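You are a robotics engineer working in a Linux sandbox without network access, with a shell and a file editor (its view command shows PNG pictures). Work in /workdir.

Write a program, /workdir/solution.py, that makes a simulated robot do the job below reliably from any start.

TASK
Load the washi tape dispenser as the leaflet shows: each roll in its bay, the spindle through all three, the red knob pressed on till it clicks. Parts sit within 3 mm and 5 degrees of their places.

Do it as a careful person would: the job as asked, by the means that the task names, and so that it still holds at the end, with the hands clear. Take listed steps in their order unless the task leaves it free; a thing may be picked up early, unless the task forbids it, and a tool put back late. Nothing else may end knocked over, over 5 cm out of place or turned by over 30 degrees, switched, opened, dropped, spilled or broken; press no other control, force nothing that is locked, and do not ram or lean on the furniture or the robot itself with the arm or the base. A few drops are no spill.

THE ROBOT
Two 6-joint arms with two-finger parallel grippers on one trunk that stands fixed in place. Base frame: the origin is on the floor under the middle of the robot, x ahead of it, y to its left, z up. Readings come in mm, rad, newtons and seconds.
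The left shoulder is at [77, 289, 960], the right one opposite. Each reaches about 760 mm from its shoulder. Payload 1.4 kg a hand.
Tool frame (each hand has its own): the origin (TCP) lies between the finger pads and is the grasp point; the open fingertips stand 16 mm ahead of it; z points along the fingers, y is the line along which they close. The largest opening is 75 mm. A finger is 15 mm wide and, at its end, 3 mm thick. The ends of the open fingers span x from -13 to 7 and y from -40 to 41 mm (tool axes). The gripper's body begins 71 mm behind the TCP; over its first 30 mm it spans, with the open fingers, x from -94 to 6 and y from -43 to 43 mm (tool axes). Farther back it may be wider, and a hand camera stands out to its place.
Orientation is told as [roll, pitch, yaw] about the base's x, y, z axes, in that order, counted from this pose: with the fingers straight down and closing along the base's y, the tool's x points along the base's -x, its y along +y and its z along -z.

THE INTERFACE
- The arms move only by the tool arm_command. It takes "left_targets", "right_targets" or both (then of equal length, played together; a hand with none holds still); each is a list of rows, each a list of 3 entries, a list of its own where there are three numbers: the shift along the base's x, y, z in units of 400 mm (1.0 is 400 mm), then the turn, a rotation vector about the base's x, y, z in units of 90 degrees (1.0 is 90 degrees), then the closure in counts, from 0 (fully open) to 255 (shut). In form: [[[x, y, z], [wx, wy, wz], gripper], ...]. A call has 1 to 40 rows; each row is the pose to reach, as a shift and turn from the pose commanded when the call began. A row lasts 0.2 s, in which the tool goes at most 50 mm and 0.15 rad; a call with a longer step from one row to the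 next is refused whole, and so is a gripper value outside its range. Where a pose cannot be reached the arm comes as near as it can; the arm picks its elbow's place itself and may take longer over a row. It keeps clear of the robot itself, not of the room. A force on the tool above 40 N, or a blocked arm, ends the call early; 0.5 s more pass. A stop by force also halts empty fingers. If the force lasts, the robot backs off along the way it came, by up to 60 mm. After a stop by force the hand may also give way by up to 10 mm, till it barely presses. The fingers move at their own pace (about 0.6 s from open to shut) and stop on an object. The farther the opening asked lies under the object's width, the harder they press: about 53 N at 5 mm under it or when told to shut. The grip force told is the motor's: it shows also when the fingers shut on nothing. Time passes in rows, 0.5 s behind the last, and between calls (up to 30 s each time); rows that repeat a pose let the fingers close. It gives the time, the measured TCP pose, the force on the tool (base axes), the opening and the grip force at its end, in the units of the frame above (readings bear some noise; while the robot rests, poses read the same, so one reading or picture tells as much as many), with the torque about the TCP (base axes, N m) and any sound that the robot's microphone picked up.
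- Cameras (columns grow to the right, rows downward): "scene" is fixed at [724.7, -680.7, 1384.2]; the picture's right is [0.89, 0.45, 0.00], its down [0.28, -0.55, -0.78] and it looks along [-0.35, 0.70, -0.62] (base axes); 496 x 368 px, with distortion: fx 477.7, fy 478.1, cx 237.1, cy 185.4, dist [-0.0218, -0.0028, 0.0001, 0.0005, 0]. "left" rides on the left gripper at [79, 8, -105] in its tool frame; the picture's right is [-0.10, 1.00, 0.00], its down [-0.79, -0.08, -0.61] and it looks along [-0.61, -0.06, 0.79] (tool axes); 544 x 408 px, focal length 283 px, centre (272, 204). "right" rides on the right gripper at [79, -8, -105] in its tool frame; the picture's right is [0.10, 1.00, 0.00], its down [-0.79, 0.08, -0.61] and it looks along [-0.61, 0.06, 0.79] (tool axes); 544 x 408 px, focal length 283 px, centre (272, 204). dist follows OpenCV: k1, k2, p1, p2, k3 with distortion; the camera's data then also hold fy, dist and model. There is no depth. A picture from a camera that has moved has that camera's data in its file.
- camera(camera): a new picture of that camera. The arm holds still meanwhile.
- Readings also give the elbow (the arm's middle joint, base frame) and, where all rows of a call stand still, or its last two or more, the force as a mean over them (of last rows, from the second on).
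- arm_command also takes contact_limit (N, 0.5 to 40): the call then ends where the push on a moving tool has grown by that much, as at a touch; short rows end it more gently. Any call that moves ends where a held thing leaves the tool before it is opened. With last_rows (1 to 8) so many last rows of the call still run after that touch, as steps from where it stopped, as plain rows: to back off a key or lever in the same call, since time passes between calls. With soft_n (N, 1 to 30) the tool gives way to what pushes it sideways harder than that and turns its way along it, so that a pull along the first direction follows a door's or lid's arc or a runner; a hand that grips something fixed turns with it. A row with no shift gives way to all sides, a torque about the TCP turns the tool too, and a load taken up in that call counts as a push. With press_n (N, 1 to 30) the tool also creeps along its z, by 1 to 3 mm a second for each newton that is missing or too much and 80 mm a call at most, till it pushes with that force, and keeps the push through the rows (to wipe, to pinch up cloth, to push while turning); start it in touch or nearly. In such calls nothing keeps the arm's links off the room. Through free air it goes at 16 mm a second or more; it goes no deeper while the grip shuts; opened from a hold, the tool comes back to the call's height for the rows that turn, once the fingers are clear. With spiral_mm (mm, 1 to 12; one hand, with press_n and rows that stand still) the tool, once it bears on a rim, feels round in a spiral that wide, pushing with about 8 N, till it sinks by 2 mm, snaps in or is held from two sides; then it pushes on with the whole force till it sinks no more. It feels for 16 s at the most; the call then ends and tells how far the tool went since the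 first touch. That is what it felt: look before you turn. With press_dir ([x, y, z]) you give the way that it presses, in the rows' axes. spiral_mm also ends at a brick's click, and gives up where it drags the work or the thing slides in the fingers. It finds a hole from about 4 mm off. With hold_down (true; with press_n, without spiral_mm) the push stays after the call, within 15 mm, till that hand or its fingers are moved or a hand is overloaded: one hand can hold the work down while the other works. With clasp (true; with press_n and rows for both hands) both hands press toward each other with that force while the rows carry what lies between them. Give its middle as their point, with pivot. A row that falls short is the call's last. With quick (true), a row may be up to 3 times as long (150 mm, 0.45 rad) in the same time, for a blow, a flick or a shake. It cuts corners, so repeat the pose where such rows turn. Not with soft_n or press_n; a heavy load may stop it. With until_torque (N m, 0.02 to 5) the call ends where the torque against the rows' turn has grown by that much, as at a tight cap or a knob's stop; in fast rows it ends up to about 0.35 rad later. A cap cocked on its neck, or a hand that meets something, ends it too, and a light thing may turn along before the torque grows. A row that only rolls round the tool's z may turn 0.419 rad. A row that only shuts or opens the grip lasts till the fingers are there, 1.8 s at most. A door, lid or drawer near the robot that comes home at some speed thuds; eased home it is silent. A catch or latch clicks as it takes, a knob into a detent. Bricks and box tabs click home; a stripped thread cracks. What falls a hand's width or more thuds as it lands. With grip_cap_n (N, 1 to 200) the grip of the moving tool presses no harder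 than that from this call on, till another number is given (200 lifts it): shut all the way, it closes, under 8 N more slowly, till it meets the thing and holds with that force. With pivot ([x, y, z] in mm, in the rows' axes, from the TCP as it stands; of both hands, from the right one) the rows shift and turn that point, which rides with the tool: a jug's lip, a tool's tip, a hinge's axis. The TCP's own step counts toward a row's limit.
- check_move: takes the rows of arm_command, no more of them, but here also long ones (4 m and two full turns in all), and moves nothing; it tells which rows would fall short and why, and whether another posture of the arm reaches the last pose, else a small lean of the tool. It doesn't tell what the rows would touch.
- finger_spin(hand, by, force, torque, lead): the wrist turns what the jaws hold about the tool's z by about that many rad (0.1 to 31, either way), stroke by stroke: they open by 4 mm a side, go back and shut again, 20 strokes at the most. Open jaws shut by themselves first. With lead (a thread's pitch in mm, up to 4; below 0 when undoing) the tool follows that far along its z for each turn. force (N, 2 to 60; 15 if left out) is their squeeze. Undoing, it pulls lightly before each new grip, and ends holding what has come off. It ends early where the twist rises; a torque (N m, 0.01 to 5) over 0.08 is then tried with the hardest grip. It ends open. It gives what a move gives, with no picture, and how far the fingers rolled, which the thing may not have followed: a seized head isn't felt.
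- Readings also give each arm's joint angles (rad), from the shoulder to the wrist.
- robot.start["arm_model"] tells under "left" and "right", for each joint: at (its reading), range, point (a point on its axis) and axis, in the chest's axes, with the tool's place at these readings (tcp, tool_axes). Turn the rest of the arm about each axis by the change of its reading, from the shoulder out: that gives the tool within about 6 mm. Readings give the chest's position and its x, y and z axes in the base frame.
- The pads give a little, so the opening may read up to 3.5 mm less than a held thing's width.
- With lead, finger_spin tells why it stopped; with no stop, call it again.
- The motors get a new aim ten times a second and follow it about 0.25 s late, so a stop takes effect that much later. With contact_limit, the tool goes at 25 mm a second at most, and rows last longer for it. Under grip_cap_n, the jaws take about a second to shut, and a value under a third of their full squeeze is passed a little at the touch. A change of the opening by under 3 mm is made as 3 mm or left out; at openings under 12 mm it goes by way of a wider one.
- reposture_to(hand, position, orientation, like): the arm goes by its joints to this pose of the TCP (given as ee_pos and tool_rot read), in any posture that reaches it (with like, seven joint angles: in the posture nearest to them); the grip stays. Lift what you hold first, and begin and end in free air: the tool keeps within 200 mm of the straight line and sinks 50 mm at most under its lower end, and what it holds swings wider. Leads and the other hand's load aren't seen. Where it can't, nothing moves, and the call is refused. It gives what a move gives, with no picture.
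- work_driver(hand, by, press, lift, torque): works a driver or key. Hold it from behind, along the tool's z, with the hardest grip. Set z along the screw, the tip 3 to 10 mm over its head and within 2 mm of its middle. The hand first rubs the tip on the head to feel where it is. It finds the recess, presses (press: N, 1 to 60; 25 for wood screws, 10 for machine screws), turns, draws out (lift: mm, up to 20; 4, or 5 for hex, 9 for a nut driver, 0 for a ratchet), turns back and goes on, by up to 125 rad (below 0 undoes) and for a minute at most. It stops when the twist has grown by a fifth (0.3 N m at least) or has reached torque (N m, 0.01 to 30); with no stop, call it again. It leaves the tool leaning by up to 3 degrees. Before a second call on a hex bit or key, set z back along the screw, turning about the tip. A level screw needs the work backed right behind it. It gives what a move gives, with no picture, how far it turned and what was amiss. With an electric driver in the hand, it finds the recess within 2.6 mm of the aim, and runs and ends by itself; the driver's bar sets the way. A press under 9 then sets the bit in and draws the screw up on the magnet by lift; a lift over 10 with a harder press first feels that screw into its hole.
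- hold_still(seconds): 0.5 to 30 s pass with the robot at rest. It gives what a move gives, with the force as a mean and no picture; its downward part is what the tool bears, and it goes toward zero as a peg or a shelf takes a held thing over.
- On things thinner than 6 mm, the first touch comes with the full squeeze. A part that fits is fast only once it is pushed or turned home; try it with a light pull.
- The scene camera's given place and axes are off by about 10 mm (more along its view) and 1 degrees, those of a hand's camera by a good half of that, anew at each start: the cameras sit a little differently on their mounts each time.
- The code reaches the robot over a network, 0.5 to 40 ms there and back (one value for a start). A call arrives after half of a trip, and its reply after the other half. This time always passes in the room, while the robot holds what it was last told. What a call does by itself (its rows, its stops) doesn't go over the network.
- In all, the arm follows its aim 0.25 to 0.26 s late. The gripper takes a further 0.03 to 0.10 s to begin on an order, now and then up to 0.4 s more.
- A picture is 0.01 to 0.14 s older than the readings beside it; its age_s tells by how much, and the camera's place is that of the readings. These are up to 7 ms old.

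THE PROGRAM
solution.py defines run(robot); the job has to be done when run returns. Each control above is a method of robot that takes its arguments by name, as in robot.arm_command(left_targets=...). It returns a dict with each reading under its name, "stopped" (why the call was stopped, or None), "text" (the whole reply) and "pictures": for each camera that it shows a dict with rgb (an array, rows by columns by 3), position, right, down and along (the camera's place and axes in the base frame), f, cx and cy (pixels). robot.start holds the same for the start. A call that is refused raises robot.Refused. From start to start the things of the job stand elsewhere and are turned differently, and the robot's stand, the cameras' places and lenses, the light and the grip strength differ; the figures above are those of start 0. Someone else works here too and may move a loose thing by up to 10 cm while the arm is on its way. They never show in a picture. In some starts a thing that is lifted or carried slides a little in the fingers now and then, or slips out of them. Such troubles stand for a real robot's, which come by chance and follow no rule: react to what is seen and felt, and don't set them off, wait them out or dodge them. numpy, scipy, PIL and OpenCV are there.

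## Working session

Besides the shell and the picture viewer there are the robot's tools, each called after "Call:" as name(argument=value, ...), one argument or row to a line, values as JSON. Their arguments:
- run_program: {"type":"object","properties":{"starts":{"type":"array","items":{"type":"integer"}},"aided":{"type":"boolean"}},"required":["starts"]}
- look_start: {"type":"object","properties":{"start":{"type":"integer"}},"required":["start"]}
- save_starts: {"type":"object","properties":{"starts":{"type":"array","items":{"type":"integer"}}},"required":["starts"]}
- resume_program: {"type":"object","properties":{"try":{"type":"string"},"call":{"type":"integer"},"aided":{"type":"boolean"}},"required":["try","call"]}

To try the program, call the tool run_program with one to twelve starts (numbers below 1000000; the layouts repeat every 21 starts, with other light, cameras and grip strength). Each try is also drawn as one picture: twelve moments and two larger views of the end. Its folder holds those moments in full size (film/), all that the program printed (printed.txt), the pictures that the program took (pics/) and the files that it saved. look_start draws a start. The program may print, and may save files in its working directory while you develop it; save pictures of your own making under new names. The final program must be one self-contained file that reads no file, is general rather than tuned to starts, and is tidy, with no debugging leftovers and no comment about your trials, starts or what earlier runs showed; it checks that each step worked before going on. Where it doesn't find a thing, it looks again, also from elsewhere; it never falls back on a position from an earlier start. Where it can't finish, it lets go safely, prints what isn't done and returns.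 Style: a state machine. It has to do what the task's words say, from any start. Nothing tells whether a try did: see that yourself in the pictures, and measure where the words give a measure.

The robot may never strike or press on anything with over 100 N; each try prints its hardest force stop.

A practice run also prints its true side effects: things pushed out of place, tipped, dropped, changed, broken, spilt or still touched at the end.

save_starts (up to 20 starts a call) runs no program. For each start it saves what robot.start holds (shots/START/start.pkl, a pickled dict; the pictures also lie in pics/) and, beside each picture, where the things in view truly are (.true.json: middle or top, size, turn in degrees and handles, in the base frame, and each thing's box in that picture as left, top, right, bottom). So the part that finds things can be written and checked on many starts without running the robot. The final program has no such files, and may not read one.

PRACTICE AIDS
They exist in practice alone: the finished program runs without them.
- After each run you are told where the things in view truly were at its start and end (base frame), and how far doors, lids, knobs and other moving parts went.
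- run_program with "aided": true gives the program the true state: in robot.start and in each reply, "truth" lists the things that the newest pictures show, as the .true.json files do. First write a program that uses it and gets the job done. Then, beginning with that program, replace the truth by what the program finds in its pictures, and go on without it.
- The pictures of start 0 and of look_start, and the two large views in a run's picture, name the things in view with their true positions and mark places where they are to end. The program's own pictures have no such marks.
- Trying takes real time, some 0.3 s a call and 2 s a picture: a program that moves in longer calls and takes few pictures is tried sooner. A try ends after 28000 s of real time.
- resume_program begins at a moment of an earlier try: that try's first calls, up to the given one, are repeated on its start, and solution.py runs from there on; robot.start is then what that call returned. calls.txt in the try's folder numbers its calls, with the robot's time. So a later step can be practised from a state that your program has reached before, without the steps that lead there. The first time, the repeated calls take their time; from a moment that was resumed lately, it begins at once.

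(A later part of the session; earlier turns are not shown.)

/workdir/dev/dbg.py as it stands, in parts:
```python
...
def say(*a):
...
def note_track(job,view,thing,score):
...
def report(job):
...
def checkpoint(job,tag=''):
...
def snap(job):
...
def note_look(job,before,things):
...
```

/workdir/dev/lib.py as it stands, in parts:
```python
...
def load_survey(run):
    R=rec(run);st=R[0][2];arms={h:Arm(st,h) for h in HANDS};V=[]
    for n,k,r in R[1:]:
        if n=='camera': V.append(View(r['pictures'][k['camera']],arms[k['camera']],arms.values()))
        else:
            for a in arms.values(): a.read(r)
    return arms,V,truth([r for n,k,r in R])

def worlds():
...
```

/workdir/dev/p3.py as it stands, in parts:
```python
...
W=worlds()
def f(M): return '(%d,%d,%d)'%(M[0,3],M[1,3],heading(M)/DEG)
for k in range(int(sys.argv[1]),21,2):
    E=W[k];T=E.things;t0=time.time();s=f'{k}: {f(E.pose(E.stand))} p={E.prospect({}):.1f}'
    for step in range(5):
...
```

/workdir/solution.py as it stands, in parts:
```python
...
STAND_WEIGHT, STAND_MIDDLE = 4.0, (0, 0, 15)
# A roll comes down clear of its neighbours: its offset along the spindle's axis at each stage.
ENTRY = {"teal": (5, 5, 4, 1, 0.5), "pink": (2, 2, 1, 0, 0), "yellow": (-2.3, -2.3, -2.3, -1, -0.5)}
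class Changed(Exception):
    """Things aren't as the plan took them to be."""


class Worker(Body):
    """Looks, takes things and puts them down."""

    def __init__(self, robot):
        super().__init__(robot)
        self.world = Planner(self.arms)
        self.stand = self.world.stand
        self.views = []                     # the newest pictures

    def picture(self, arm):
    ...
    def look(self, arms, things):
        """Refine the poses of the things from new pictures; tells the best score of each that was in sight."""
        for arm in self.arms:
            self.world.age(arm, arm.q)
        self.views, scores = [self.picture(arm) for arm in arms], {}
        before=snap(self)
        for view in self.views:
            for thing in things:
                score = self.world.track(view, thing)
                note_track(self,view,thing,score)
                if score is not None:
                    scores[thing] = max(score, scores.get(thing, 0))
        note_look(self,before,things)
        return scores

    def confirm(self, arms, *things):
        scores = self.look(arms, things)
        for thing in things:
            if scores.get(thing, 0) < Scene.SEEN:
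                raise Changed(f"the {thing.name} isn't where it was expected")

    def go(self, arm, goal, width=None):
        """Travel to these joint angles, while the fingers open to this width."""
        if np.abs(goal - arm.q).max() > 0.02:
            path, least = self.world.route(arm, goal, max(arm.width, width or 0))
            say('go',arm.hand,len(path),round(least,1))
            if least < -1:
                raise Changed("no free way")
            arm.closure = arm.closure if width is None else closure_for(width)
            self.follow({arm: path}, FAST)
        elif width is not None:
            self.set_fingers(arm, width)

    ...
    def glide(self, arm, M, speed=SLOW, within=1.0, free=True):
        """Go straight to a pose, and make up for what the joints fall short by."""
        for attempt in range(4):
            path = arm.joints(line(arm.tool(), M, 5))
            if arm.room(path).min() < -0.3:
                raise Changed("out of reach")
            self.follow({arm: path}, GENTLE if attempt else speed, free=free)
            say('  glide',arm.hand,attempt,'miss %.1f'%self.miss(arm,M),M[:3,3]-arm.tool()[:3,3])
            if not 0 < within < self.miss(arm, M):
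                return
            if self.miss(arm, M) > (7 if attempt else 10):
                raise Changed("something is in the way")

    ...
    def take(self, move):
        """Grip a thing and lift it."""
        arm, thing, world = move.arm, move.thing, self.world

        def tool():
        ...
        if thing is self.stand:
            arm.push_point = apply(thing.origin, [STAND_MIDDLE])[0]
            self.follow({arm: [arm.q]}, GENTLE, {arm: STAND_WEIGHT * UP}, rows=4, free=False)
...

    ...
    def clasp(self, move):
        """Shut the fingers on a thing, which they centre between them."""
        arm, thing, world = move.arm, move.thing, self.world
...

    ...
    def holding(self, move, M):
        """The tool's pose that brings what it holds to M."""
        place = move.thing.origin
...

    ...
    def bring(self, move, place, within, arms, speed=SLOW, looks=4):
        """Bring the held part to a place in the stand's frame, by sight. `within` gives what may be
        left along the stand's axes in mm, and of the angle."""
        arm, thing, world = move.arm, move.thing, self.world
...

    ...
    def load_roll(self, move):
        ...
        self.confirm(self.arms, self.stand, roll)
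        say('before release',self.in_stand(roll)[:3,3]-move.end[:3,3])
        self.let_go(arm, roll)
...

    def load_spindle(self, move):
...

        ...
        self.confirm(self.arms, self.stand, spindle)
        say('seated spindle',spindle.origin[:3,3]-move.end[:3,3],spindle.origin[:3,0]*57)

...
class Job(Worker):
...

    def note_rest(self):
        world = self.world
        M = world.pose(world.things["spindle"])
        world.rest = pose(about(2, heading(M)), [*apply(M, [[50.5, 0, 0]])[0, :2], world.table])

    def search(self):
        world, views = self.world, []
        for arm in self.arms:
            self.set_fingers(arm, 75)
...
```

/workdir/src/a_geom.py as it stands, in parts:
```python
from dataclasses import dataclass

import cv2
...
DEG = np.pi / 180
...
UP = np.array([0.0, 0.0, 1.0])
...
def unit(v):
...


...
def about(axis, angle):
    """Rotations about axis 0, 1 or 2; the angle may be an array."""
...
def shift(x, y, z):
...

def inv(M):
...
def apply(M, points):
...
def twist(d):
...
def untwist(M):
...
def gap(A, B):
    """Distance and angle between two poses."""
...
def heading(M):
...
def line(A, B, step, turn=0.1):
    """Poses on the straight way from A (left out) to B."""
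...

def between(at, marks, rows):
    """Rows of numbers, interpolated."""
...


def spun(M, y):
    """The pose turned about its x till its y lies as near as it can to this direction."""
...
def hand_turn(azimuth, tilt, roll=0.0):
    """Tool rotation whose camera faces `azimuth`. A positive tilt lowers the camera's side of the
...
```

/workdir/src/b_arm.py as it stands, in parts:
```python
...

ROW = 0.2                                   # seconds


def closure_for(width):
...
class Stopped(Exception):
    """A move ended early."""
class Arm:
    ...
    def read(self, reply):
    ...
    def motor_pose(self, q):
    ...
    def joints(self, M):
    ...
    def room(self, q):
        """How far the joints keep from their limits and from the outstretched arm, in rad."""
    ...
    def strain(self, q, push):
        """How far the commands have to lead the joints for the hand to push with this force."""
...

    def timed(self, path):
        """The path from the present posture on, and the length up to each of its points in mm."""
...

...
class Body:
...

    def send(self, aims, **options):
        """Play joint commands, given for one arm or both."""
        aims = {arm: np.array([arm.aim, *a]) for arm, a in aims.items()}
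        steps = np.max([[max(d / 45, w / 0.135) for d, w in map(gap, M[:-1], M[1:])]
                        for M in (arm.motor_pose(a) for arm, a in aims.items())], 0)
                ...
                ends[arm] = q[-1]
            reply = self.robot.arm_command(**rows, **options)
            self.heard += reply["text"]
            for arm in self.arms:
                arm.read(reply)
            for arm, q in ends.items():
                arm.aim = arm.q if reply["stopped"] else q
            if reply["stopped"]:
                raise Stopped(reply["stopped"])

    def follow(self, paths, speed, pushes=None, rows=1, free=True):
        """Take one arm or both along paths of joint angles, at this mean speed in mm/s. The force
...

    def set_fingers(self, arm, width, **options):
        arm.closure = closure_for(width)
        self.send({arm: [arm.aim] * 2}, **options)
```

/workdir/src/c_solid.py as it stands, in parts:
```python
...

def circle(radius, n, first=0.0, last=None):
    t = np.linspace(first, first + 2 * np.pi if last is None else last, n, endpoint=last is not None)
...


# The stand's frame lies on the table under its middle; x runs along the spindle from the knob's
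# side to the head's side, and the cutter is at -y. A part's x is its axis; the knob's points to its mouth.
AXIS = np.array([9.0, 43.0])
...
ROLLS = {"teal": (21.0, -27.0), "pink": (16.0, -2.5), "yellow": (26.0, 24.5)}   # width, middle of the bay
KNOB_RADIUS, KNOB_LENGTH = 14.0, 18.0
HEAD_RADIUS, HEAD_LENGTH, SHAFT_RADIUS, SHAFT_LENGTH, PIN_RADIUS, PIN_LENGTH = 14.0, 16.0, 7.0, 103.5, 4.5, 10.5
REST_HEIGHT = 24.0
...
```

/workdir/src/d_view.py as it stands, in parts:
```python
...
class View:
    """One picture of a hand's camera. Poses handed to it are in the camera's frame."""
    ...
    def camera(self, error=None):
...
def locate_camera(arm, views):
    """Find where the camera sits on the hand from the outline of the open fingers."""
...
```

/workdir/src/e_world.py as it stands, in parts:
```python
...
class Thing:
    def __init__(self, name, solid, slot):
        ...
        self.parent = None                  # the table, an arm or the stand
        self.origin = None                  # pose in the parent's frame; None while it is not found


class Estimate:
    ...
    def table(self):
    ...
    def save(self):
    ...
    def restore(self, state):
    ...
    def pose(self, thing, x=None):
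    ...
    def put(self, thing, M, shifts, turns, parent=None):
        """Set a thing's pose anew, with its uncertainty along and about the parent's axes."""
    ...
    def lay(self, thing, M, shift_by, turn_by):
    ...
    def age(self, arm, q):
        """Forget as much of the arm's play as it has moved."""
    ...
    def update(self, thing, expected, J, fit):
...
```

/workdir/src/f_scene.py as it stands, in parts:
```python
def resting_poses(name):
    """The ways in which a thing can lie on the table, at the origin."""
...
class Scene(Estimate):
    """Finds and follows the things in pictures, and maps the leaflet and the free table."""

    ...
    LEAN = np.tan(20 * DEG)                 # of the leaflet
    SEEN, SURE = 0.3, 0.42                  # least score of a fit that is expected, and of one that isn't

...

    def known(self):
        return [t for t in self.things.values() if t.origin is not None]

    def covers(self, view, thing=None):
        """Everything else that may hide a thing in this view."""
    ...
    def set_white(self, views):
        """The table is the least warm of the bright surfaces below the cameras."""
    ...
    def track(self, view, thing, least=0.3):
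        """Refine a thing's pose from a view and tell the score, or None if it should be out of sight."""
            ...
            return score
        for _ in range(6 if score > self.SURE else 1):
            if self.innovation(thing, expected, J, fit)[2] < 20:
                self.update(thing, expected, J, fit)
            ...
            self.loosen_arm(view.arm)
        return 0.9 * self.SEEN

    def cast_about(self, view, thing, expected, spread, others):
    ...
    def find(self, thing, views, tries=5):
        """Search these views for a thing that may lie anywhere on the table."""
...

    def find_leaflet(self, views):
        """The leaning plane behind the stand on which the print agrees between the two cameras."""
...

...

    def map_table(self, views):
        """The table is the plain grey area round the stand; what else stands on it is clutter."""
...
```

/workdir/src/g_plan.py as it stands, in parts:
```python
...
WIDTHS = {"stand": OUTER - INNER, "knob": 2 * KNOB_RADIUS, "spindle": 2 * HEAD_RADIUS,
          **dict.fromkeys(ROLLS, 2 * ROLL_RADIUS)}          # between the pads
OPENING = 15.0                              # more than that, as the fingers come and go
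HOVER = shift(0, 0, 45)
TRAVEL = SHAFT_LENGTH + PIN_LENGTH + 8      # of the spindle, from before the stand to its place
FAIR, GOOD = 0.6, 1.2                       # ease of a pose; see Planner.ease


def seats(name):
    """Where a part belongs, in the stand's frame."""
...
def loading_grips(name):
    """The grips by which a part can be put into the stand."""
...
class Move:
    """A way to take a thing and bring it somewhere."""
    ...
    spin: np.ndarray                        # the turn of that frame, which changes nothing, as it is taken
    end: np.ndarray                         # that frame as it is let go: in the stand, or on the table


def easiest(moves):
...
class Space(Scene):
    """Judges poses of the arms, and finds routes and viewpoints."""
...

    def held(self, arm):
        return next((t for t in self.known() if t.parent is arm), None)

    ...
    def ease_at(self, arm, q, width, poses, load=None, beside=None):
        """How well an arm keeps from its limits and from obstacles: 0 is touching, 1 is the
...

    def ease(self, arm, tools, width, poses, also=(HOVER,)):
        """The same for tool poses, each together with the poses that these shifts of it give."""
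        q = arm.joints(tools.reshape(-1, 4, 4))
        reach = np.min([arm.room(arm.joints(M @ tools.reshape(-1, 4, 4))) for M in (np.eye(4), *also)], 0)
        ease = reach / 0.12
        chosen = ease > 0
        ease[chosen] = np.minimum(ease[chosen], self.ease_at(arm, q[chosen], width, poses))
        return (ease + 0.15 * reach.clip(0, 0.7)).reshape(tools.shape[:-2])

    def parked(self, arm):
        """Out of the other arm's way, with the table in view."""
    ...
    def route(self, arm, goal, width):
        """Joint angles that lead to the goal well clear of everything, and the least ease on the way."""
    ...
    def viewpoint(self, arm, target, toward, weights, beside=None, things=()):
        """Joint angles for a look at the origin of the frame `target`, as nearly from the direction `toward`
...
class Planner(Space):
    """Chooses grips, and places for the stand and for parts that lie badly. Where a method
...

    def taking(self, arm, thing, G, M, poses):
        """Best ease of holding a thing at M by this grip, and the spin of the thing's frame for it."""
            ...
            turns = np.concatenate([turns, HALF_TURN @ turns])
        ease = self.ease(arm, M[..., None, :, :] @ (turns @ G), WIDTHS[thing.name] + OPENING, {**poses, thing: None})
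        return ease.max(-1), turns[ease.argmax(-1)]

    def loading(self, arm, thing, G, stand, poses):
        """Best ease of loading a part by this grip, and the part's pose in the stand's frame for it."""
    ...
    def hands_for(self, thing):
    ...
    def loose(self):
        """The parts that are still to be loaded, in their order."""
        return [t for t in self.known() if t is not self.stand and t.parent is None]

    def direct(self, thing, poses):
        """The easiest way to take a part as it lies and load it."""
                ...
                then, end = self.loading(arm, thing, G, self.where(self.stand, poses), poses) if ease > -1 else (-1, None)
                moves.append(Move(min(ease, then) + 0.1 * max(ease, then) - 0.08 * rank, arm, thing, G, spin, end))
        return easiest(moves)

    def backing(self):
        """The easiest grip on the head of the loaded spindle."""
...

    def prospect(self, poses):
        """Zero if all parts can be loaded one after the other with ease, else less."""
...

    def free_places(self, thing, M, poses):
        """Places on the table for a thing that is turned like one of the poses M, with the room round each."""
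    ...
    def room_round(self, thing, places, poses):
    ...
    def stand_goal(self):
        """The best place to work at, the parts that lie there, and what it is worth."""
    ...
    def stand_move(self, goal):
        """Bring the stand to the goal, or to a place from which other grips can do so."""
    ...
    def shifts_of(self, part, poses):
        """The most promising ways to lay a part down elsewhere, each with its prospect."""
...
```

```bash
cd /workdir && cp -r src /tmp/src_old && python - <<'E'
def sub(p,a,b,n=1):
    s=open(p).read();assert s.count(a)>=1,(p,a);open(p,'w').write(s.replace(a,b) if n==0 else s.replace(a,b,n))
# geometry
sub('src/a_geom.py','from dataclasses import dataclass\n','from collections import Counter\nfrom dataclasses import dataclass\n')
sub('src/a_geom.py','''def between(at''','''def circling(A, B, radius, nod, turns=2):
    """Poses from A to B that circle round the straight way, while their x nods round it too."""
    t = np.arange(1, 12 * turns + 1) / (12 * turns)
    rounds = np.sqrt(np.sin(np.pi * t).clip(min=0))[:, None] * np.tile(circle(1, 12), (turns, 1))
    return [A @ twist(untwist(inv(A) @ B) * k) @ twist([0, *radius * c, 0, *nod * c]) for k, c in zip(t, rounds)]


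def above(tool, height):
    """The tool's pose lifted as steeply as it can be without a shift across the fingers."""
    return pose(p=height * unit(UP - tool[:3, 1] * tool[2, 1])) @ tool


def between(at''')
s=open('src/c_solid.py').read();i=s.index('def circle(');j=s.index("# The stand's frame lies");circ=s[i:j];open('src/c_solid.py','w').write(s[:i]+s[j:])
sub('src/a_geom.py','def circling(',circ+'def circling(')
# body
sub('src/b_arm.py','''        aims = {arm: np.array([arm.aim, *a]) for arm, a in aims.items()}
''','''        count = max(map(len, aims.values()))
        aims = {arm: np.array([arm.aim, *aims.get(arm, [arm.aim] * count)]) for arm in self.arms}
''')
sub('src/b_arm.py','''            self.heard += reply["text"]
            for arm in self.arms:
                arm.read(reply)
            for arm, q in ends.items():
                arm.aim = arm.q if reply["stopped"] else q
            if reply["stopped"]:
                raise Stopped(reply["stopped"])
''','''            self.heard += "".join(row for row in reply["text"].splitlines() if row.startswith("heard"))
            for arm in self.arms:
                arm.read(reply)
                arm.aim, arm.push = (arm.q, np.zeros(3)) if reply["stopped"] else (ends[arm], arm.push)
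            if reply["stopped"]:
                raise Stopped(reply["stopped"])
''')
sub('src/b_arm.py','''    def send(self, aims, **options):''','''    def send(self, aims):''')
sub('src/b_arm.py','(**rows, **options)','(**rows)')
sub('src/b_arm.py','''    def set_fingers(self, arm, width, **options):
        arm.closure = closure_for(width)
        self.send({arm: [arm.aim] * 2}, **options)''','''    def bear(self, pushes):
        """Change the forces that the hands push with, where they are."""
        self.follow({arm: [arm.q] for arm in pushes}, GENTLE, pushes, rows=5, free=False)

    def surge(self, gain):
        """Have both hands push so many times harder for a moment."""
        self.send({arm: arm.aim + np.outer([0.5, 1, 1, 0.5, 0], (gain - 1) * arm.strain(arm.q, arm.push))
                   for arm in self.arms})

    def set_fingers(self, arm, width):
        arm.closure = closure_for(width)
        self.send({arm: [arm.aim] * 2})''')
sub('src/b_arm.py','''ROW = 0.2                                   # seconds
''','''ROW = 0.2                                   # seconds
FAST, SLOW, GENTLE = 130.0, 45.0, 14.0      # mm/s
''')
sub('src/b_arm.py','''    def timed(self, path):''','''    def steady_force(self, direction):
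        """The force along this direction that the hand can keep up without seeming blocked."""
        distance, angle = gap(self.reading, self.motor_pose(self.q + self.strain(self.q, direction)))
        return min(100 / distance, 0.34 / angle)

    def timed(self, path):''')
# scene
sub('src/f_scene.py','''        return [t for t in self.things.values() if t.origin is not None]
''','''        return [t for t in self.things.values()
                if t.origin is not None and (t.parent is not self.stand or self.stand.origin is not None)]
''')
sub('src/f_scene.py','SEEN, SURE = 0.3, 0.42 ','SEEN, SURE = 0.25, 0.42')
sub('src/f_scene.py','''        for _ in range(6 if score > self.SURE else 1):
''','''        before = self.P.copy()
        for _ in range(6 if score > self.SURE else 2):
''')
sub('src/f_scene.py','''        return 0.9 * self.SEEN
''','''        self.P = before
        return 0
''')
sub('src/f_scene.py','''    def find_leaflet(self, views):''','''    def judge(self, thing, views):
        """Follow a thing through the views and tell how well they bear out its pose."""
        scores = [s for view in views for s in [self.track(view, thing, 0.45)] if s is not None]
        #D say('judge',thing.name,np.array(scores)*10)
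        return (np.sum(scores) + 0.1) / (len(scores) + 0.5)

    def find_in_stand(self, part, places, views):
        """Try these poses in the stand's frame for a part."""
        part.origin = None
        before, judged = self.save(), []
        for M in places:
            self.put(part, self.pose(self.stand) @ M, (2, 1, 1), (0, 1.5 * DEG, 1.5 * DEG), self.stand)
            judged.append((self.judge(part, views), self.save()))
            self.restore(before)
        score, state = max(judged, key=lambda j: j[0])
        if score > 0.35:
            self.restore(state)
        return part.origin is not None

    def find_again(self, thing, views):
        """Search for a thing on the table; if it isn't found, it stays where it was thought to be."""
        before, thing.origin = self.save(), None
        if not self.find(thing, views):
            self.restore(before)

    def find_leaflet(self, views):''')
# planner
p='src/g_plan.py'
sub(p,'HOVER = shift(0, 0, 45)\n','HOVER = 60.0\n')
sub(p,'''FAIR, GOOD = 0.6, 1.2                       # ease of a pose; see Planner.ease
''','''THREADED = {"spindle": 14.0, "knob": 6.0}   # so far short of its seat a part stays in place without a hand
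BARE, FAIR, GOOD = 0.1, 0.6, 1.2            # ease of a pose; see Space.ease_at
''')
sub(p,'''    end: np.ndarray                         # that frame as it is let go: in the stand, or on the table
''','''    end: np.ndarray                         # that frame as it is let go
    loads: bool = False                     # whether `end` is in the stand's frame, or else on the table
''')
sub(p,'''    def ease(self, arm, tools, width, poses, also=(HOVER,)):
        """The same for tool poses, each together with the poses that these shifts of it give."""
        q = arm.joints(tools.reshape(-1, 4, 4))
        reach = np.min([arm.room(arm.joints(M @ tools.reshape(-1, 4, 4))) for M in (np.eye(4), *also)], 0)
        ease = reach / 0.12
        chosen = ease > 0
        ease[chosen] = np.minimum(ease[chosen], self.ease_at(arm, q[chosen], width, poses))
        return (ease + 0.15 * reach.clip(0, 0.7)).reshape(tools.shape[:-2])
''','''    def ease(self, arm, tools, width, poses, beside=None):
        """The same for tool poses that are come at from above. Level fingers are preferred."""
        flat = tools.reshape(-1, 4, 4)
        q = arm.joints(flat)
        reach = np.minimum(arm.room(q), arm.room(arm.joints(shift(0, 0, HOVER) @ flat)))
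        ease = reach / 0.12
        chosen = ease > 0
        ease[chosen] = np.minimum(ease[chosen], self.ease_at(arm, q[chosen], width, poses, None, beside))
        return (ease + 0.15 * reach.clip(0, 0.7) - 0.6 * flat[:, 2, 1] ** 2).reshape(tools.shape[:-2])
''')
sub(p,'def taking(self, arm, thing, G, M, poses):','def taking(self, arm, thing, G, M, poses, beside=None):')
sub(p,'''        ease = self.ease(arm, M[..., None, :, :] @ (turns @ G), WIDTHS[thing.name] + OPENING, {**poses, thing: None})
''','''        tools = M[..., None, :, :] @ (turns @ G)
        ease = self.ease(arm, tools, WIDTHS[thing.name] + OPENING, {**poses, thing: None}, beside)
''')
sub(p,'''        """The parts that are still to be loaded, in their order."""
        return [t for t in self.known() if t is not self.stand and t.parent is None]
''','''        """The parts that lie on the table, in their order."""
        return [t for t in self.known() if t is not self.stand and t.parent is None]

    def in_stand(self, thing):
        return inv(self.pose(self.stand)) @ self.pose(thing)

    def misfit(self, part):
        """How far a part is from its seat, and the angle of its axis with the seat's."""
        M = min((inv(seat) @ self.in_stand(part) for seat in seats(part.name)), key=lambda M: -M[0, 0])
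        return np.linalg.norm(M[:3, 3]), np.arccos(min(M[0, 0], 1))

    def shortfall(self, part):
        """How far the spindle or the knob has yet to go along the stand's axis; infinite if it is off that."""
        M = inv(seats(part.name)[0]) @ self.in_stand(part)
        return -M[0, 3] if np.linalg.norm(M[1:3, 3]) < 8 and M[0, 0] > 0.98 else np.inf

    def loaded(self, part):
        if part.parent is not self.stand or part not in self.known():
            return False
        if part.name in ROLLS:
            return (np.array(self.misfit(part)) < (3, 5 * DEG)).all()
        return self.shortfall(part) < THREADED[part.name]
''')
sub(p,'''                moves.append(Move(min(ease, then) + 0.1 * max(ease, then) - 0.08 * rank, arm, thing, G, spin, end))
''','''                ease = min(ease, then) + 0.1 * max(ease, then) - 0.08 * rank
                moves.append(Move(ease, arm, thing, G, spin, end, True))
''')
s=open(p).read();i=s.index('    def backing(self):');j=s.index('    def prospect(')
s=s[:i]+'''    def regrip(self, part, beside=None):
        """The easiest grip on the spindle or the knob when it is on the stand's axis already."""
        (arm,), moves = self.hands_for(part), []
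        for rank, G in enumerate(loading_grips(part.name)):
            ease, spin = self.taking(arm, part, G, self.pose(part), {self.stand: None}, beside)
            end = spun(seats(part.name)[0], (self.in_stand(part) @ spin)[:3, 1])
            moves.append(Move(ease - 0.08 * rank, arm, part, G, spin, end, True))
        return easiest(moves)

'''+s[j:]
s+='''
    def best_shift(self, parts, poses):
        options = [option for part in parts for option in self.shifts_of(part, poses)]
        return max(options, key=lambda option: option[0], default=(0, None))[1]

    def laying(self, move, wanted):
        """The move changed so that it lays the held thing down at the wanted pose, or near it."""
        arm, thing = move.arm, move.thing
        places = wanted[None]
        if thing.name != "spindle":
            turns = pose(about(2, np.arange(0, 360, 30 if thing is self.stand else 360) * DEG))
            spots, _ = self.free_places(thing, turns @ pose(wanted[:3, :3], UP * (wanted[2, 3] - self.table)), {})
            places = np.concatenate([places[self.room_round(thing, places, {}) > 5], spots])
        ease, spin = self.taking(arm, thing, move.grip, places, {})
        i = np.argmax(ease.clip(max=GOOD) - np.linalg.norm((places - wanted)[:, :2, [0, 3]] * [60, 1], axis=(1, 2)) / 300)
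        return Move(ease[i], arm, thing, move.grip, move.spin, places[i] @ spin[i])

    def resettling(self):
        """A move that brings the empty stand nearer to a good place to work at, if that is worth while."""
        now = self.prospect({})
        if now > -0.45:
            return None
        _, goal, blockers = self.stand_goal()
        #D say('goal',goal[:2,3],round(heading(goal)/DEG),[b.name for b in blockers],'now %.1f'%now,'then %.1f'%self.prospect({self.stand: goal, **dict.fromkeys(blockers)}))
        if self.prospect({self.stand: goal, **dict.fromkeys(blockers)}) - 0.3 * len(blockers) < now + 0.4:
            return None
        if blockers:
            return self.best_shift(blockers[:1], {self.stand: goal, **dict.fromkeys(blockers[1:])})
        return self.stand_move(goal)

    def next_move(self, part, shifts):
        """The next move toward loading this part; `shifts` counts how often each thing has been moved."""
        if part.parent is self.stand and part.name not in ROLLS:
            return self.regrip(part)
        if not any(t.parent is self.stand for t in self.known()) and shifts.total() < 8:
            move = self.resettling()
            if move and move.ease > BARE:
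                return move
        move = self.direct(part, {})
        if move.ease < FAIR:
            helping = [t for t in self.loose() if t is not part and self.direct(part, {t: None}).ease > move.ease + 0.2]
            other = self.best_shift([t for t in [part, *helping] if t.name != "spindle" and shifts[t] < 3], {})
            if other and other.ease > max(BARE, move.ease + 0.1):
                return other
        return move if move.ease > BARE else None
'''
open(p,'w').write(s)
E
cat > src/h_work.py <<'E'


# ---------------------------------------------------------------- skills

STAND_WEIGHT, STAND_MIDDLE = 5.8, (0, 0, 15)
SPAN = SHAFT_LENGTH + (HEAD_LENGTH + KNOB_LENGTH) / 2       # from the head's middle to the seated knob's
# A roll comes down clear of its neighbours: its heights over the seat, and its offsets along the axis there.
DESCENT = (68, 55, 32, 16, 2)
ENTRY = {"teal": (5, 5, 4, 1, 0.5), "pink": (2, 2, 1, 0, 0), "yellow": (-2.3, -2.3, -2.3, -1, -0.5)}


class Changed(Exception):
    """Things aren't as the plan took them to be."""


class Worker(Body):
    """Looks, takes things and puts them down."""

    def __init__(self, robot):
        super().__init__(robot)
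        self.world = Planner(self.arms)
        self.stand = self.world.stand
        self.views = []                     # the newest pictures

    def picture(self, arm):
        return View(self.robot.camera(camera=arm.hand)["pictures"][arm.hand], arm, self.arms)

    def look(self, arms, things):
        """Refine the poses of the things from new pictures; tells the best score of each that was in sight."""
        for arm in self.arms:
            self.world.age(arm, arm.q)
        self.views, scores = [self.picture(arm) for arm in arms], {}
        #D before=snap(self)
        for view in self.views:
            for thing in things:
                score = self.world.track(view, thing)
                #D note_track(self,view,thing,score)
                if score is not None:
                    scores[thing] = max(score, scores.get(thing, 0))
        #D note_look(self,before,things)
        return scores

    def confirm(self, arms, *things):
        scores = self.look(arms, things)
        for thing in things:
            if scores.get(thing, 0) < Scene.SEEN:
                raise Changed(f"the {thing.name} isn't where it was expected")

    def watch(self, arm, thing):
        """Look over everything with both cameras, since things may have been moved meanwhile."""
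        world = self.world
        before = {t: world.pose(t) for t in world.known() if t.parent is None}
        scores = self.look([arm, self.other(arm)], world.known())
        if scores.get(thing, 0) < Scene.SEEN:
            raise Changed(f"the {thing.name} isn't where it was expected")
        for other, M in before.items():
            if scores.get(other, 1) < Scene.SURE:
                world.find_again(other, self.views)
            if np.linalg.norm((world.pose(other) - M)[:2, 3]) > 20:
                raise Changed(f"the {other.name} has been moved")

    def go(self, arm, goal, width=None):
        """Travel to these joint angles, while the fingers open to this width."""
        if np.abs(goal - arm.q).max() > 0.02:
            path, least = self.world.route(arm, goal, max(arm.width, width or 0))
            #D say('go',arm.hand,len(path),round(least,1))
            if least < -1:
                raise Changed("there is no free way")
            arm.closure = arm.closure if width is None else closure_for(width)
            self.follow({arm: path}, FAST)
        elif width is not None and arm.closure != closure_for(width):
            self.set_fingers(arm, width)

    def park(self, arm):
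        self.go(arm, self.world.parked(arm), 75)

    def miss(self, arm, M):
        distance, angle = gap(arm.tool(), M)
        return np.hypot(distance, 50 * angle)

    def glide(self, arm, M, speed=SLOW, within=0.0, free=True):
        """Go straight to a pose. With `within`, make up for what the joints fall short by."""
        for attempt in range(4):
            path = arm.joints(line(arm.tool(), M, 5))
            if arm.room(path[-1]) < min(-0.3, arm.room(arm.q)):
                raise Changed("a pose is out of reach")
            self.follow({arm: path}, GENTLE if attempt else speed, free=free)
            #D say('  glide',arm.hand,attempt,'miss %.1f'%self.miss(arm,M),M[:3,3]-arm.tool()[:3,3])
            if not 0 < within < self.miss(arm, M):
                return
            if self.miss(arm, M) > (8 if attempt else 12):
                raise Changed("something is in the way")

    def reach_for(self, move, watchful=True):
        """Bring the open fingers round a thing, by sight."""
        arm, thing, world = move.arm, move.thing, self.world
        marks = [self.stand] if thing.parent is self.stand else []

        def tool(height):
            return above(world.pose(thing) @ move.spin @ move.grip, height)
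        self.go(arm, arm.joints(tool(HOVER)), WIDTHS[thing.name] + OPENING)
        if watchful:
            self.watch(arm, thing)
        else:
            self.confirm([arm], *marks, thing)
        for height, within in ((24, 2), (0, 1.5)):
            self.glide(arm, tool(height), within=within)
            self.confirm([arm], *marks, thing)
        if self.miss(arm, tool(0)) > 1.5:
            self.glide(arm, tool(0), GENTLE, 1)

    def clasp(self, move):
        """Shut the fingers on a thing, which they centre between them."""
        arm, thing, world = move.arm, move.thing, self.world
        place = inv(arm.tool()) @ world.pose(thing) @ move.spin
        self.set_fingers(arm, 0)
        #D say('clasp',thing.name,arm.width,untwist(place@move.grip)*[1,1,1,57,57,57])
        off = untwist(place @ move.grip) * [1, 0, 1, 0, 1, 0]
        world.put(thing, arm.tool() @ twist(off) @ inv(move.grip), (1, 0.4, 1), (DEG, 2 * DEG, DEG), arm)
        arm.push_point = apply(thing.origin, [STAND_MIDDLE if thing is self.stand else (0, 0, 0)])[0]
        self.check_hold(arm)

    def holds(self, arm):
        return -6 < arm.width - WIDTHS[self.world.held(arm).name] < 3

    def check_hold(self, arm):
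        if not self.holds(arm):
            raise Changed(f"the {self.world.held(arm).name} isn't held well")

    def lift(self, arm, height=45):
        if self.world.held(arm) is self.stand:
            self.bear({arm: STAND_WEIGHT * UP})
        self.glide(arm, shift(0, 0, height) @ arm.tool())
        self.check_hold(arm)

    def holding(self, move, M):
        """The tool's pose that brings what it holds to M."""
        place = move.thing.origin
        return M @ inv(place if move.thing is self.stand else spun(place, inv(move.grip)[:3, 1]))

    def loading_pose(self, move, place):
        return self.holding(move, self.world.pose(self.stand) @ place)

    def let_go(self, arm, width):
        if arm.push.any():
            self.bear({arm: np.zeros(3)})
        self.set_fingers(arm, width + OPENING - 3)

    def withdraw(self, arm, height=45):
        self.glide(arm, above(arm.tool(), height))

    def leave_in_stand(self, arm):
        """Let go of a part that has reached its seat, or is threaded, and take the hand away."""
        world, part = self.world, self.world.held(arm)
        place = seats(part.name)[0]
        if part.name not in ROLLS:
            place = place @ shift(-max(world.shortfall(part), -2), 0, 0)
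        self.let_go(arm, WIDTHS[part.name])
        world.put(part, world.pose(self.stand) @ place, (1.5, 0.7, 0.7), (0, 0.7 * DEG, 0.7 * DEG), self.stand)
        self.withdraw(arm)

    def lay_down(self, move):
        """Set the held thing down on the table."""
        arm, thing, world = move.arm, move.thing, self.world
        height = move.end[2, 3] - world.table

        def tool(over):
            return self.holding(move, pose(move.end[:3, :3], [*move.end[:2, 3], world.table + height + over]))
        self.go(arm, arm.joints(tool(40)))
        self.check_hold(arm)
        self.watch(arm, thing)
        self.glide(arm, tool(10), within=2)
        self.confirm([arm], thing)
        self.glide(arm, tool(-1), GENTLE, free=False)
        self.let_go(arm, WIDTHS[thing.name])
        world.lay(thing, pose(move.end[:3, :3], [*world.pose(thing)[:2, 3], world.table + height]), 3, 3 * DEG)
        self.withdraw(arm)
        self.confirm([arm], thing)

    def bring(self, move, place, within, arms):
        """Bring the held part to a place in the stand's frame, by sight. `within` gives what may be
        left along the stand's axes in mm, and of the angle."""
        arm, thing, world = move.arm, move.thing, self.world
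        for _ in range(5):
            self.glide(arm, self.loading_pose(move, place), within=min(within[:3]))
            self.check_hold(arm)
            self.confirm(arms, self.stand, thing)
            now = world.in_stand(thing)
            off = np.abs([*(now - place)[:3, 3], np.linalg.norm(np.cross(now[:3, 0], place[:3, 0]))]) / within
            #D say('bring',thing.name,place[:3,3],'off',(now-place)[:3,3],'%.1f'%(off[3]*within[3]*57),'in hand',untwist(spun(thing.origin,inv(move.grip)[:3,1])@move.grip)*[1,1,1,57,57,57])
            if off.max() < 1:
                return
        if off.max() > 2.5:
            raise Changed(f"the {thing.name} can't be lined up")

    def arrive(self, move, places, middle, toward, weights):
        """Carry the part to the first of these places in the stand's frame, and have the other
        hand's camera watch while it goes through them."""
        world, arm, other = self.world, move.arm, self.other(move.arm)
        self.go(arm, arm.joints(self.loading_pose(move, places[0])))
        self.check_hold(arm)
        stand = world.pose(self.stand)
        beside = [arm.joints(self.loading_pose(move, place)) for place in places]
        things = [(move.thing, stand @ places[-1]), (self.stand, stand)]
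        self.go(other, world.viewpoint(other, stand @ shift(*middle), toward, weights, beside, things), 75)
        self.watch(arm, move.thing)
        if not world.can_load(move):
            raise Changed(f"the {move.thing.name} can't be loaded as it is held")

    def working_in(self, move, place, radius, nod):
        """Joint angles that take the held part to a place in the stand's frame, circling."""
        goal = self.world.pose(self.stand) @ place
        now = spun(self.world.pose(move.thing), goal[:3, 1])
        return [move.arm.joints(self.holding(move, M)) for M in circling(now, goal, radius, nod)]

    def squeeze(self, paths, force, rows=8):
        """Take both hands along their paths, while they come to push toward each other with this force."""
        axis = self.world.pose(self.stand)[:3, 0]
        self.follow(paths, GENTLE, {self.left: force * axis, self.right: -force * axis}, rows, free=False)

    def clicked(self):
        return "snap" in self.heard or "click" in self.heard
E
cat > src/i_job.py <<'E'


# ---------------------------------------------------------------- the job

# Poses to look from, for the left hand: azimuth, tilt and place of the tool.
OVERVIEW = [(-8, 0, (300, 130, 1010)), (-8, 24, (350, 140, 1030)), (-8, 46, (340, 150, 1050))]
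ELSEWHERE = [(-60, 5, (400, 220, 930)), (20, -15, (330, 110, 930)), (-25, 10, (450, 100, 940))]


class Job(Worker):
    """The state machine: each state is a method that returns the next one, or None at the end."""

    def __init__(self, robot):
        super().__init__(robot)
        self.parts = [t for t in self.world.things.values() if t is not self.stand]     # in the leaflet's order
        self.spindle, self.knob = self.parts[-2:]
        self.move = self.source = None      # the move under way, and the pose that its thing was taken from
        self.shifts, self.searches = Counter(), Counter()
        self.setbacks = 0                   # of the move under way

    def run(self):
        state, troubles = self.survey, 0
        for _ in range(120):
            if state is None:
                break
            #D note_state(self,state)
            try:
                state = state()
            except (Changed, Stopped, self.robot.Refused) as trouble:
                #D say('TROUBLE',trouble)
                print(f"{state.__name__}: {trouble}")
                troubles, self.setbacks = troubles + 1, self.setbacks + 1
                state = self.recover if troubles < 12 else self.give_up if troubles < 15 else None
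        for part in self.parts:
            if not self.done(part):
                print(f"Not done: the {part.name}{' roll' * (part.name in ROLLS)} isn't in its place.")

    def done(self, part):
        return self.world.loaded(part) and (part is not self.knob or self.clicked())

    def scout(self, lookouts):
        """Pictures from these poses; a hand that holds something looks from where it is."""
        world = self.world
        views = [self.picture(arm) for arm in self.arms if world.held(arm)]
        for azimuth, tilt, (x, y, z) in lookouts:
            for arm in (a for a in self.arms if not world.held(a)):
                goal = arm.joints(pose(hand_turn(arm.side * azimuth * DEG, tilt * DEG), (x, arm.side * y, z)))
                if world.ease_at(arm, goal[None], 75, {}, None, [self.other(arm).q])[0] > GOOD:
                    self.go(arm, goal, 75)
                    views.append(self.picture(arm))
        return views

    def locate(self, views):
        """Check where the things are, and search for those that aren't there."""
        world = self.world
        for thing in world.things.values():
            if thing in world.known() and (isinstance(thing.parent, Arm) or self.is_there(thing, views)):
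                continue
            if thing.parent is self.stand and self.stand.origin is None:
                continue
            thing.origin = None
            places = world.places_in_stand(thing)
            if not (places and world.find_in_stand(thing, places, views)):
                world.find(thing, views)
        world.note_rest()

    def is_there(self, thing, views):
        world, before = self.world, self.world.save()
        if world.judge(thing, views) > (0.45 if thing.parent is None else 0.2):
            return True
        world.restore(before)
        return False

    # states

    def survey(self):
        """Look over the table, and learn how the cameras sit and what colour they give it."""
        world, views = self.world, []
        for azimuth, tilt, (x, y, z) in OVERVIEW:
            self.follow({a: [a.joints(pose(hand_turn(a.side * azimuth * DEG, tilt * DEG), (x, a.side * y, z)))]
                         for a in self.arms}, FAST)
            views += [self.picture(arm) for arm in self.arms]
        for arm in self.arms:
            locate_camera(arm, [v for v in views if v.arm is arm])
        world.set_white(views)
        if not world.find(self.stand, views) and not world.find(self.stand, views + self.scout(ELSEWHERE[:2])):
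            print("The stand isn't to be seen.")
            return None
        world.find_leaflet(views)
        world.map_table(views)
        for part in self.parts:
            world.find(part, views)
        world.map_table(views)
        world.note_rest()
        return self.choose

    def search(self):
        """Look again, and from elsewhere if something is still missing."""
        world = self.world
        views = self.scout(OVERVIEW[:2])
        self.locate(views)
        if len(world.known()) < len(world.things):
            self.locate(views + self.scout(ELSEWHERE))
        self.searches.update(t for t in world.things.values() if t not in world.known())
        return self.choose

    def choose(self):
        world = self.world
        #D report(self)
        part = next((p for p in self.parts if not self.done(p)), None)
        for thing in (t for t in world.things.values() if t not in world.known()):
            if self.searches[thing] < (2 if thing in (part, self.stand) else 1):
                return self.search
        if self.stand.origin is None or part and part.origin is None:
            return self.give_up
        if any(map(world.held, self.arms)):
            return self.go_on
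        if part is None:
            return self.inspect
        self.move, self.setbacks = world.next_move(part, self.shifts), 0
        return self.fetch if self.move else self.give_up

    def fetch(self):
        move, world = self.move, self.world
        arm, thing = move.arm, move.thing
        threaded = thing.parent is self.stand and thing.name not in ROLLS
        self.park(self.other(arm))
        self.reach_for(move)
        self.source = world.pose(thing) if thing.parent is None else None
        self.clasp(move)
        if not threaded:
            self.lift(arm)
            self.confirm([arm], thing)
        return self.delivery()

    def delivery(self):
        if not self.move.loads:
            return self.set_down
        return {self.spindle: self.thread_spindle, self.knob: self.offer_knob}.get(self.move.thing, self.seat_roll)

    def go_on(self):
        """After a setback, deliver what the hand holds if that can still be done, and else lay it down."""
        move, world = self.move, self.world
        if not move.loads:
            self.move = world.laying(move, move.end)
        elif self.setbacks > 2 or not world.can_load(move):
            self.move = world.laying(move, self.source)
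        return self.delivery()

    def set_down(self):
        self.lay_down(self.move)
        self.shifts[self.move.thing] += 1
        return self.choose

    def seat_roll(self):
        move, world = self.move, self.world
        arm, roll = move.arm, move.thing
        high, over, near, low, last = (shift(x, 0, z) @ move.end for x, z in zip(ENTRY[roll.name], DESCENT))
        self.arrive(move, [high, last], (ROLLS[roll.name][1], AXIS[0], 55), (0.2 * move.end[0, 0], -0.5, 1), (8, 0.3, 0.3))
        self.bring(move, over, (1.2, 3, 3, 2 * DEG), self.arms)
        self.bring(move, near, (2, 2, 3, 2 * DEG), self.arms)
        self.bring(move, low, (0.8, 1.5, 2.5, 1.2 * DEG), self.arms)
        for _ in range(3):
            self.glide(arm, self.loading_pose(move, last), GENTLE, free=False)
            self.confirm(self.arms, self.stand, roll)
            #D say('before release',world.in_stand(roll)[:3,3]-move.end[:3,3])
            if world.misfit(roll)[0] < 5:
                break
        if world.misfit(roll)[0] > 8:
            raise Changed(f"the {roll.name} roll doesn't go down into its bay")
        self.leave_in_stand(arm)
        self.confirm(self.arms, self.stand, roll)
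        #D say('seated',roll.name,roll.origin[:3,3]-move.end[:3,3],roll.origin[:3,0]*57)
        return self.choose

    def thread_spindle(self):
        move, world, arm, spindle = self.move, self.world, self.right, self.spindle
        length = SHAFT_LENGTH + PIN_LENGTH

        def short(by):
            return move.end @ shift(-by, 0, 0)
        if world.shortfall(spindle) > length:
            places = [shift(0, 0, 45) @ short(TRAVEL), short(0), short(TRAVEL)]
            self.arrive(move, places, (70, *AXIS), (-0.2, -1, 0.6), (3, 1, 3))
            self.bring(move, short(TRAVEL), (2, 2, 2, 1.5 * DEG), self.arms)
            self.bring(move, short(length + 3), (1.5, 1, 1, 1 * DEG), self.arms)
        for by, tight in ((102, False), (85, True), (55, False), (20, False), (0, True)):
            for push in (1.0, 2.0, 2.8) if tight else (0, 1.0, 2.0):
                if world.shortfall(spindle) > by + 2.5:
                    path = self.working_in(move, short(by), 0, (push > 0) * (0.4 + 0.3 * push) * DEG)
                    self.follow({arm: path}, GENTLE, {arm: -push * world.pose(self.stand)[:3, 0]}, 8, free=False)
                    self.confirm(self.arms, self.stand, spindle)
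                    #D say('insert',by,push,world.in_stand(spindle)[:3,3]-short(by)[:3,3],world.in_stand(spindle)[:3,0]*57,world.pose(self.stand)[:2,3],heading(world.pose(self.stand))*57.3)
            if world.shortfall(spindle) > by + THREADED["spindle"] - 1:
                raise Changed("the spindle doesn't go in")
        self.leave_in_stand(arm)
        self.confirm(self.arms, self.stand, spindle)
        #D say('seated spindle',spindle.origin[:3,3]-move.end[:3,3],spindle.origin[:3,0]*57)
        return self.choose

    def offer_knob(self):
        """Line the knob up with the pin, and take hold of the spindle's head to back it."""
        move, world = self.move, self.world

        def before_pin(by):
            return move.end @ shift(-PIN_LENGTH - by, 0, 0)
        apart = world.shortfall(self.knob) > THREADED["knob"]
        if apart:
            places = [shift(0, 0, 45) @ before_pin(15), before_pin(0)]
            self.arrive(move, places, (-65, *AXIS), (0, -1, 1), (5, 0.5, 0.5))
            self.bring(move, before_pin(9), (2, 1.5, 1.5, 1.2 * DEG), self.arms)
        self.backing = world.regrip(self.spindle, [self.left.joints(self.loading_pose(move, move.end))])
        self.reach_for(self.backing, watchful=False)
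        self.clasp(self.backing)
        self.confirm([self.right], self.stand, self.spindle)
        if apart:
            self.bring(move, before_pin(3), (2, 0.6, 0.6, 1.2 * DEG), [self.left])
        return self.press_knob

    def press_knob(self):
        """Work the knob onto the pin lightly, then press it and the head together till it clicks."""
        world, left, right = self.world, self.left, self.right
        for force, radius in ((2.5, 0.7), (3.5, 1.8), (5, 3)):
            paths = {left: self.working_in(self.move, self.move.end, radius, 0),
                     right: self.working_in(self.backing, self.backing.end, 0, 0.3 * radius * DEG)}
            self.squeeze(paths, force, 20)
            left_to_go = gap(world.pose(self.knob), world.pose(self.spindle))[0] + FLEX * force - SPAN
            #D say('engage',force,'left to go %.1f'%left_to_go,world.in_stand(self.knob)[:3,3],world.in_stand(self.spindle)[:3,3])
            if left_to_go < 6.5:
                break
        else:
            raise Changed("the knob doesn't go onto the pin")
        goals = {arm: path[-1:] for arm, path in paths.items()}
        steady = min(18, *(arm.steady_force(world.pose(self.stand)[:3, 0]) for arm in self.arms))
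        for force in (0.6 * steady, steady):
            self.squeeze(goals, force)
            #D say('press %.1f'%force,world.in_stand(self.knob)[:3,3],world.in_stand(self.spindle)[:3,3],left.force,right.force)
        for peak in (21, 25, 29):
            if not self.clicked():
                self.surge(peak / steady)
                #D say('surge',peak)
        self.squeeze(goals, 0.5, 10)
        if not self.clicked():
            raise Changed("the knob doesn't click")
        self.leave_in_stand(left)
        self.follow({right: goals[right]}, GENTLE, {right: -1.2 * world.pose(self.stand)[:3, 0]}, 4, free=False)
        self.leave_in_stand(right)
        return self.choose

    def inspect(self):
        """See that every part sits in its place, and take the hands away."""
        world = self.world
        for arm in self.arms:
            self.park(arm)
        views = []
        for arm in self.arms:
            target = world.pose(self.stand) @ shift(-25 * arm.side, *AXIS)
            self.go(arm, world.viewpoint(arm, target @ shift(0, 0, 30), (-0.3 * arm.side, -0.4, 1), (3, 1, 1)), 75)
            views.append(self.picture(arm))
            self.park(arm)
        for thing in world.things.values():
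            world.judge(thing, views)
            #D if thing is not self.stand: say('final',thing.name,world.in_stand(thing)[:3,3]-seats(thing.name)[0][:3,3],'%.1f'%(world.misfit(thing)[1]*57))
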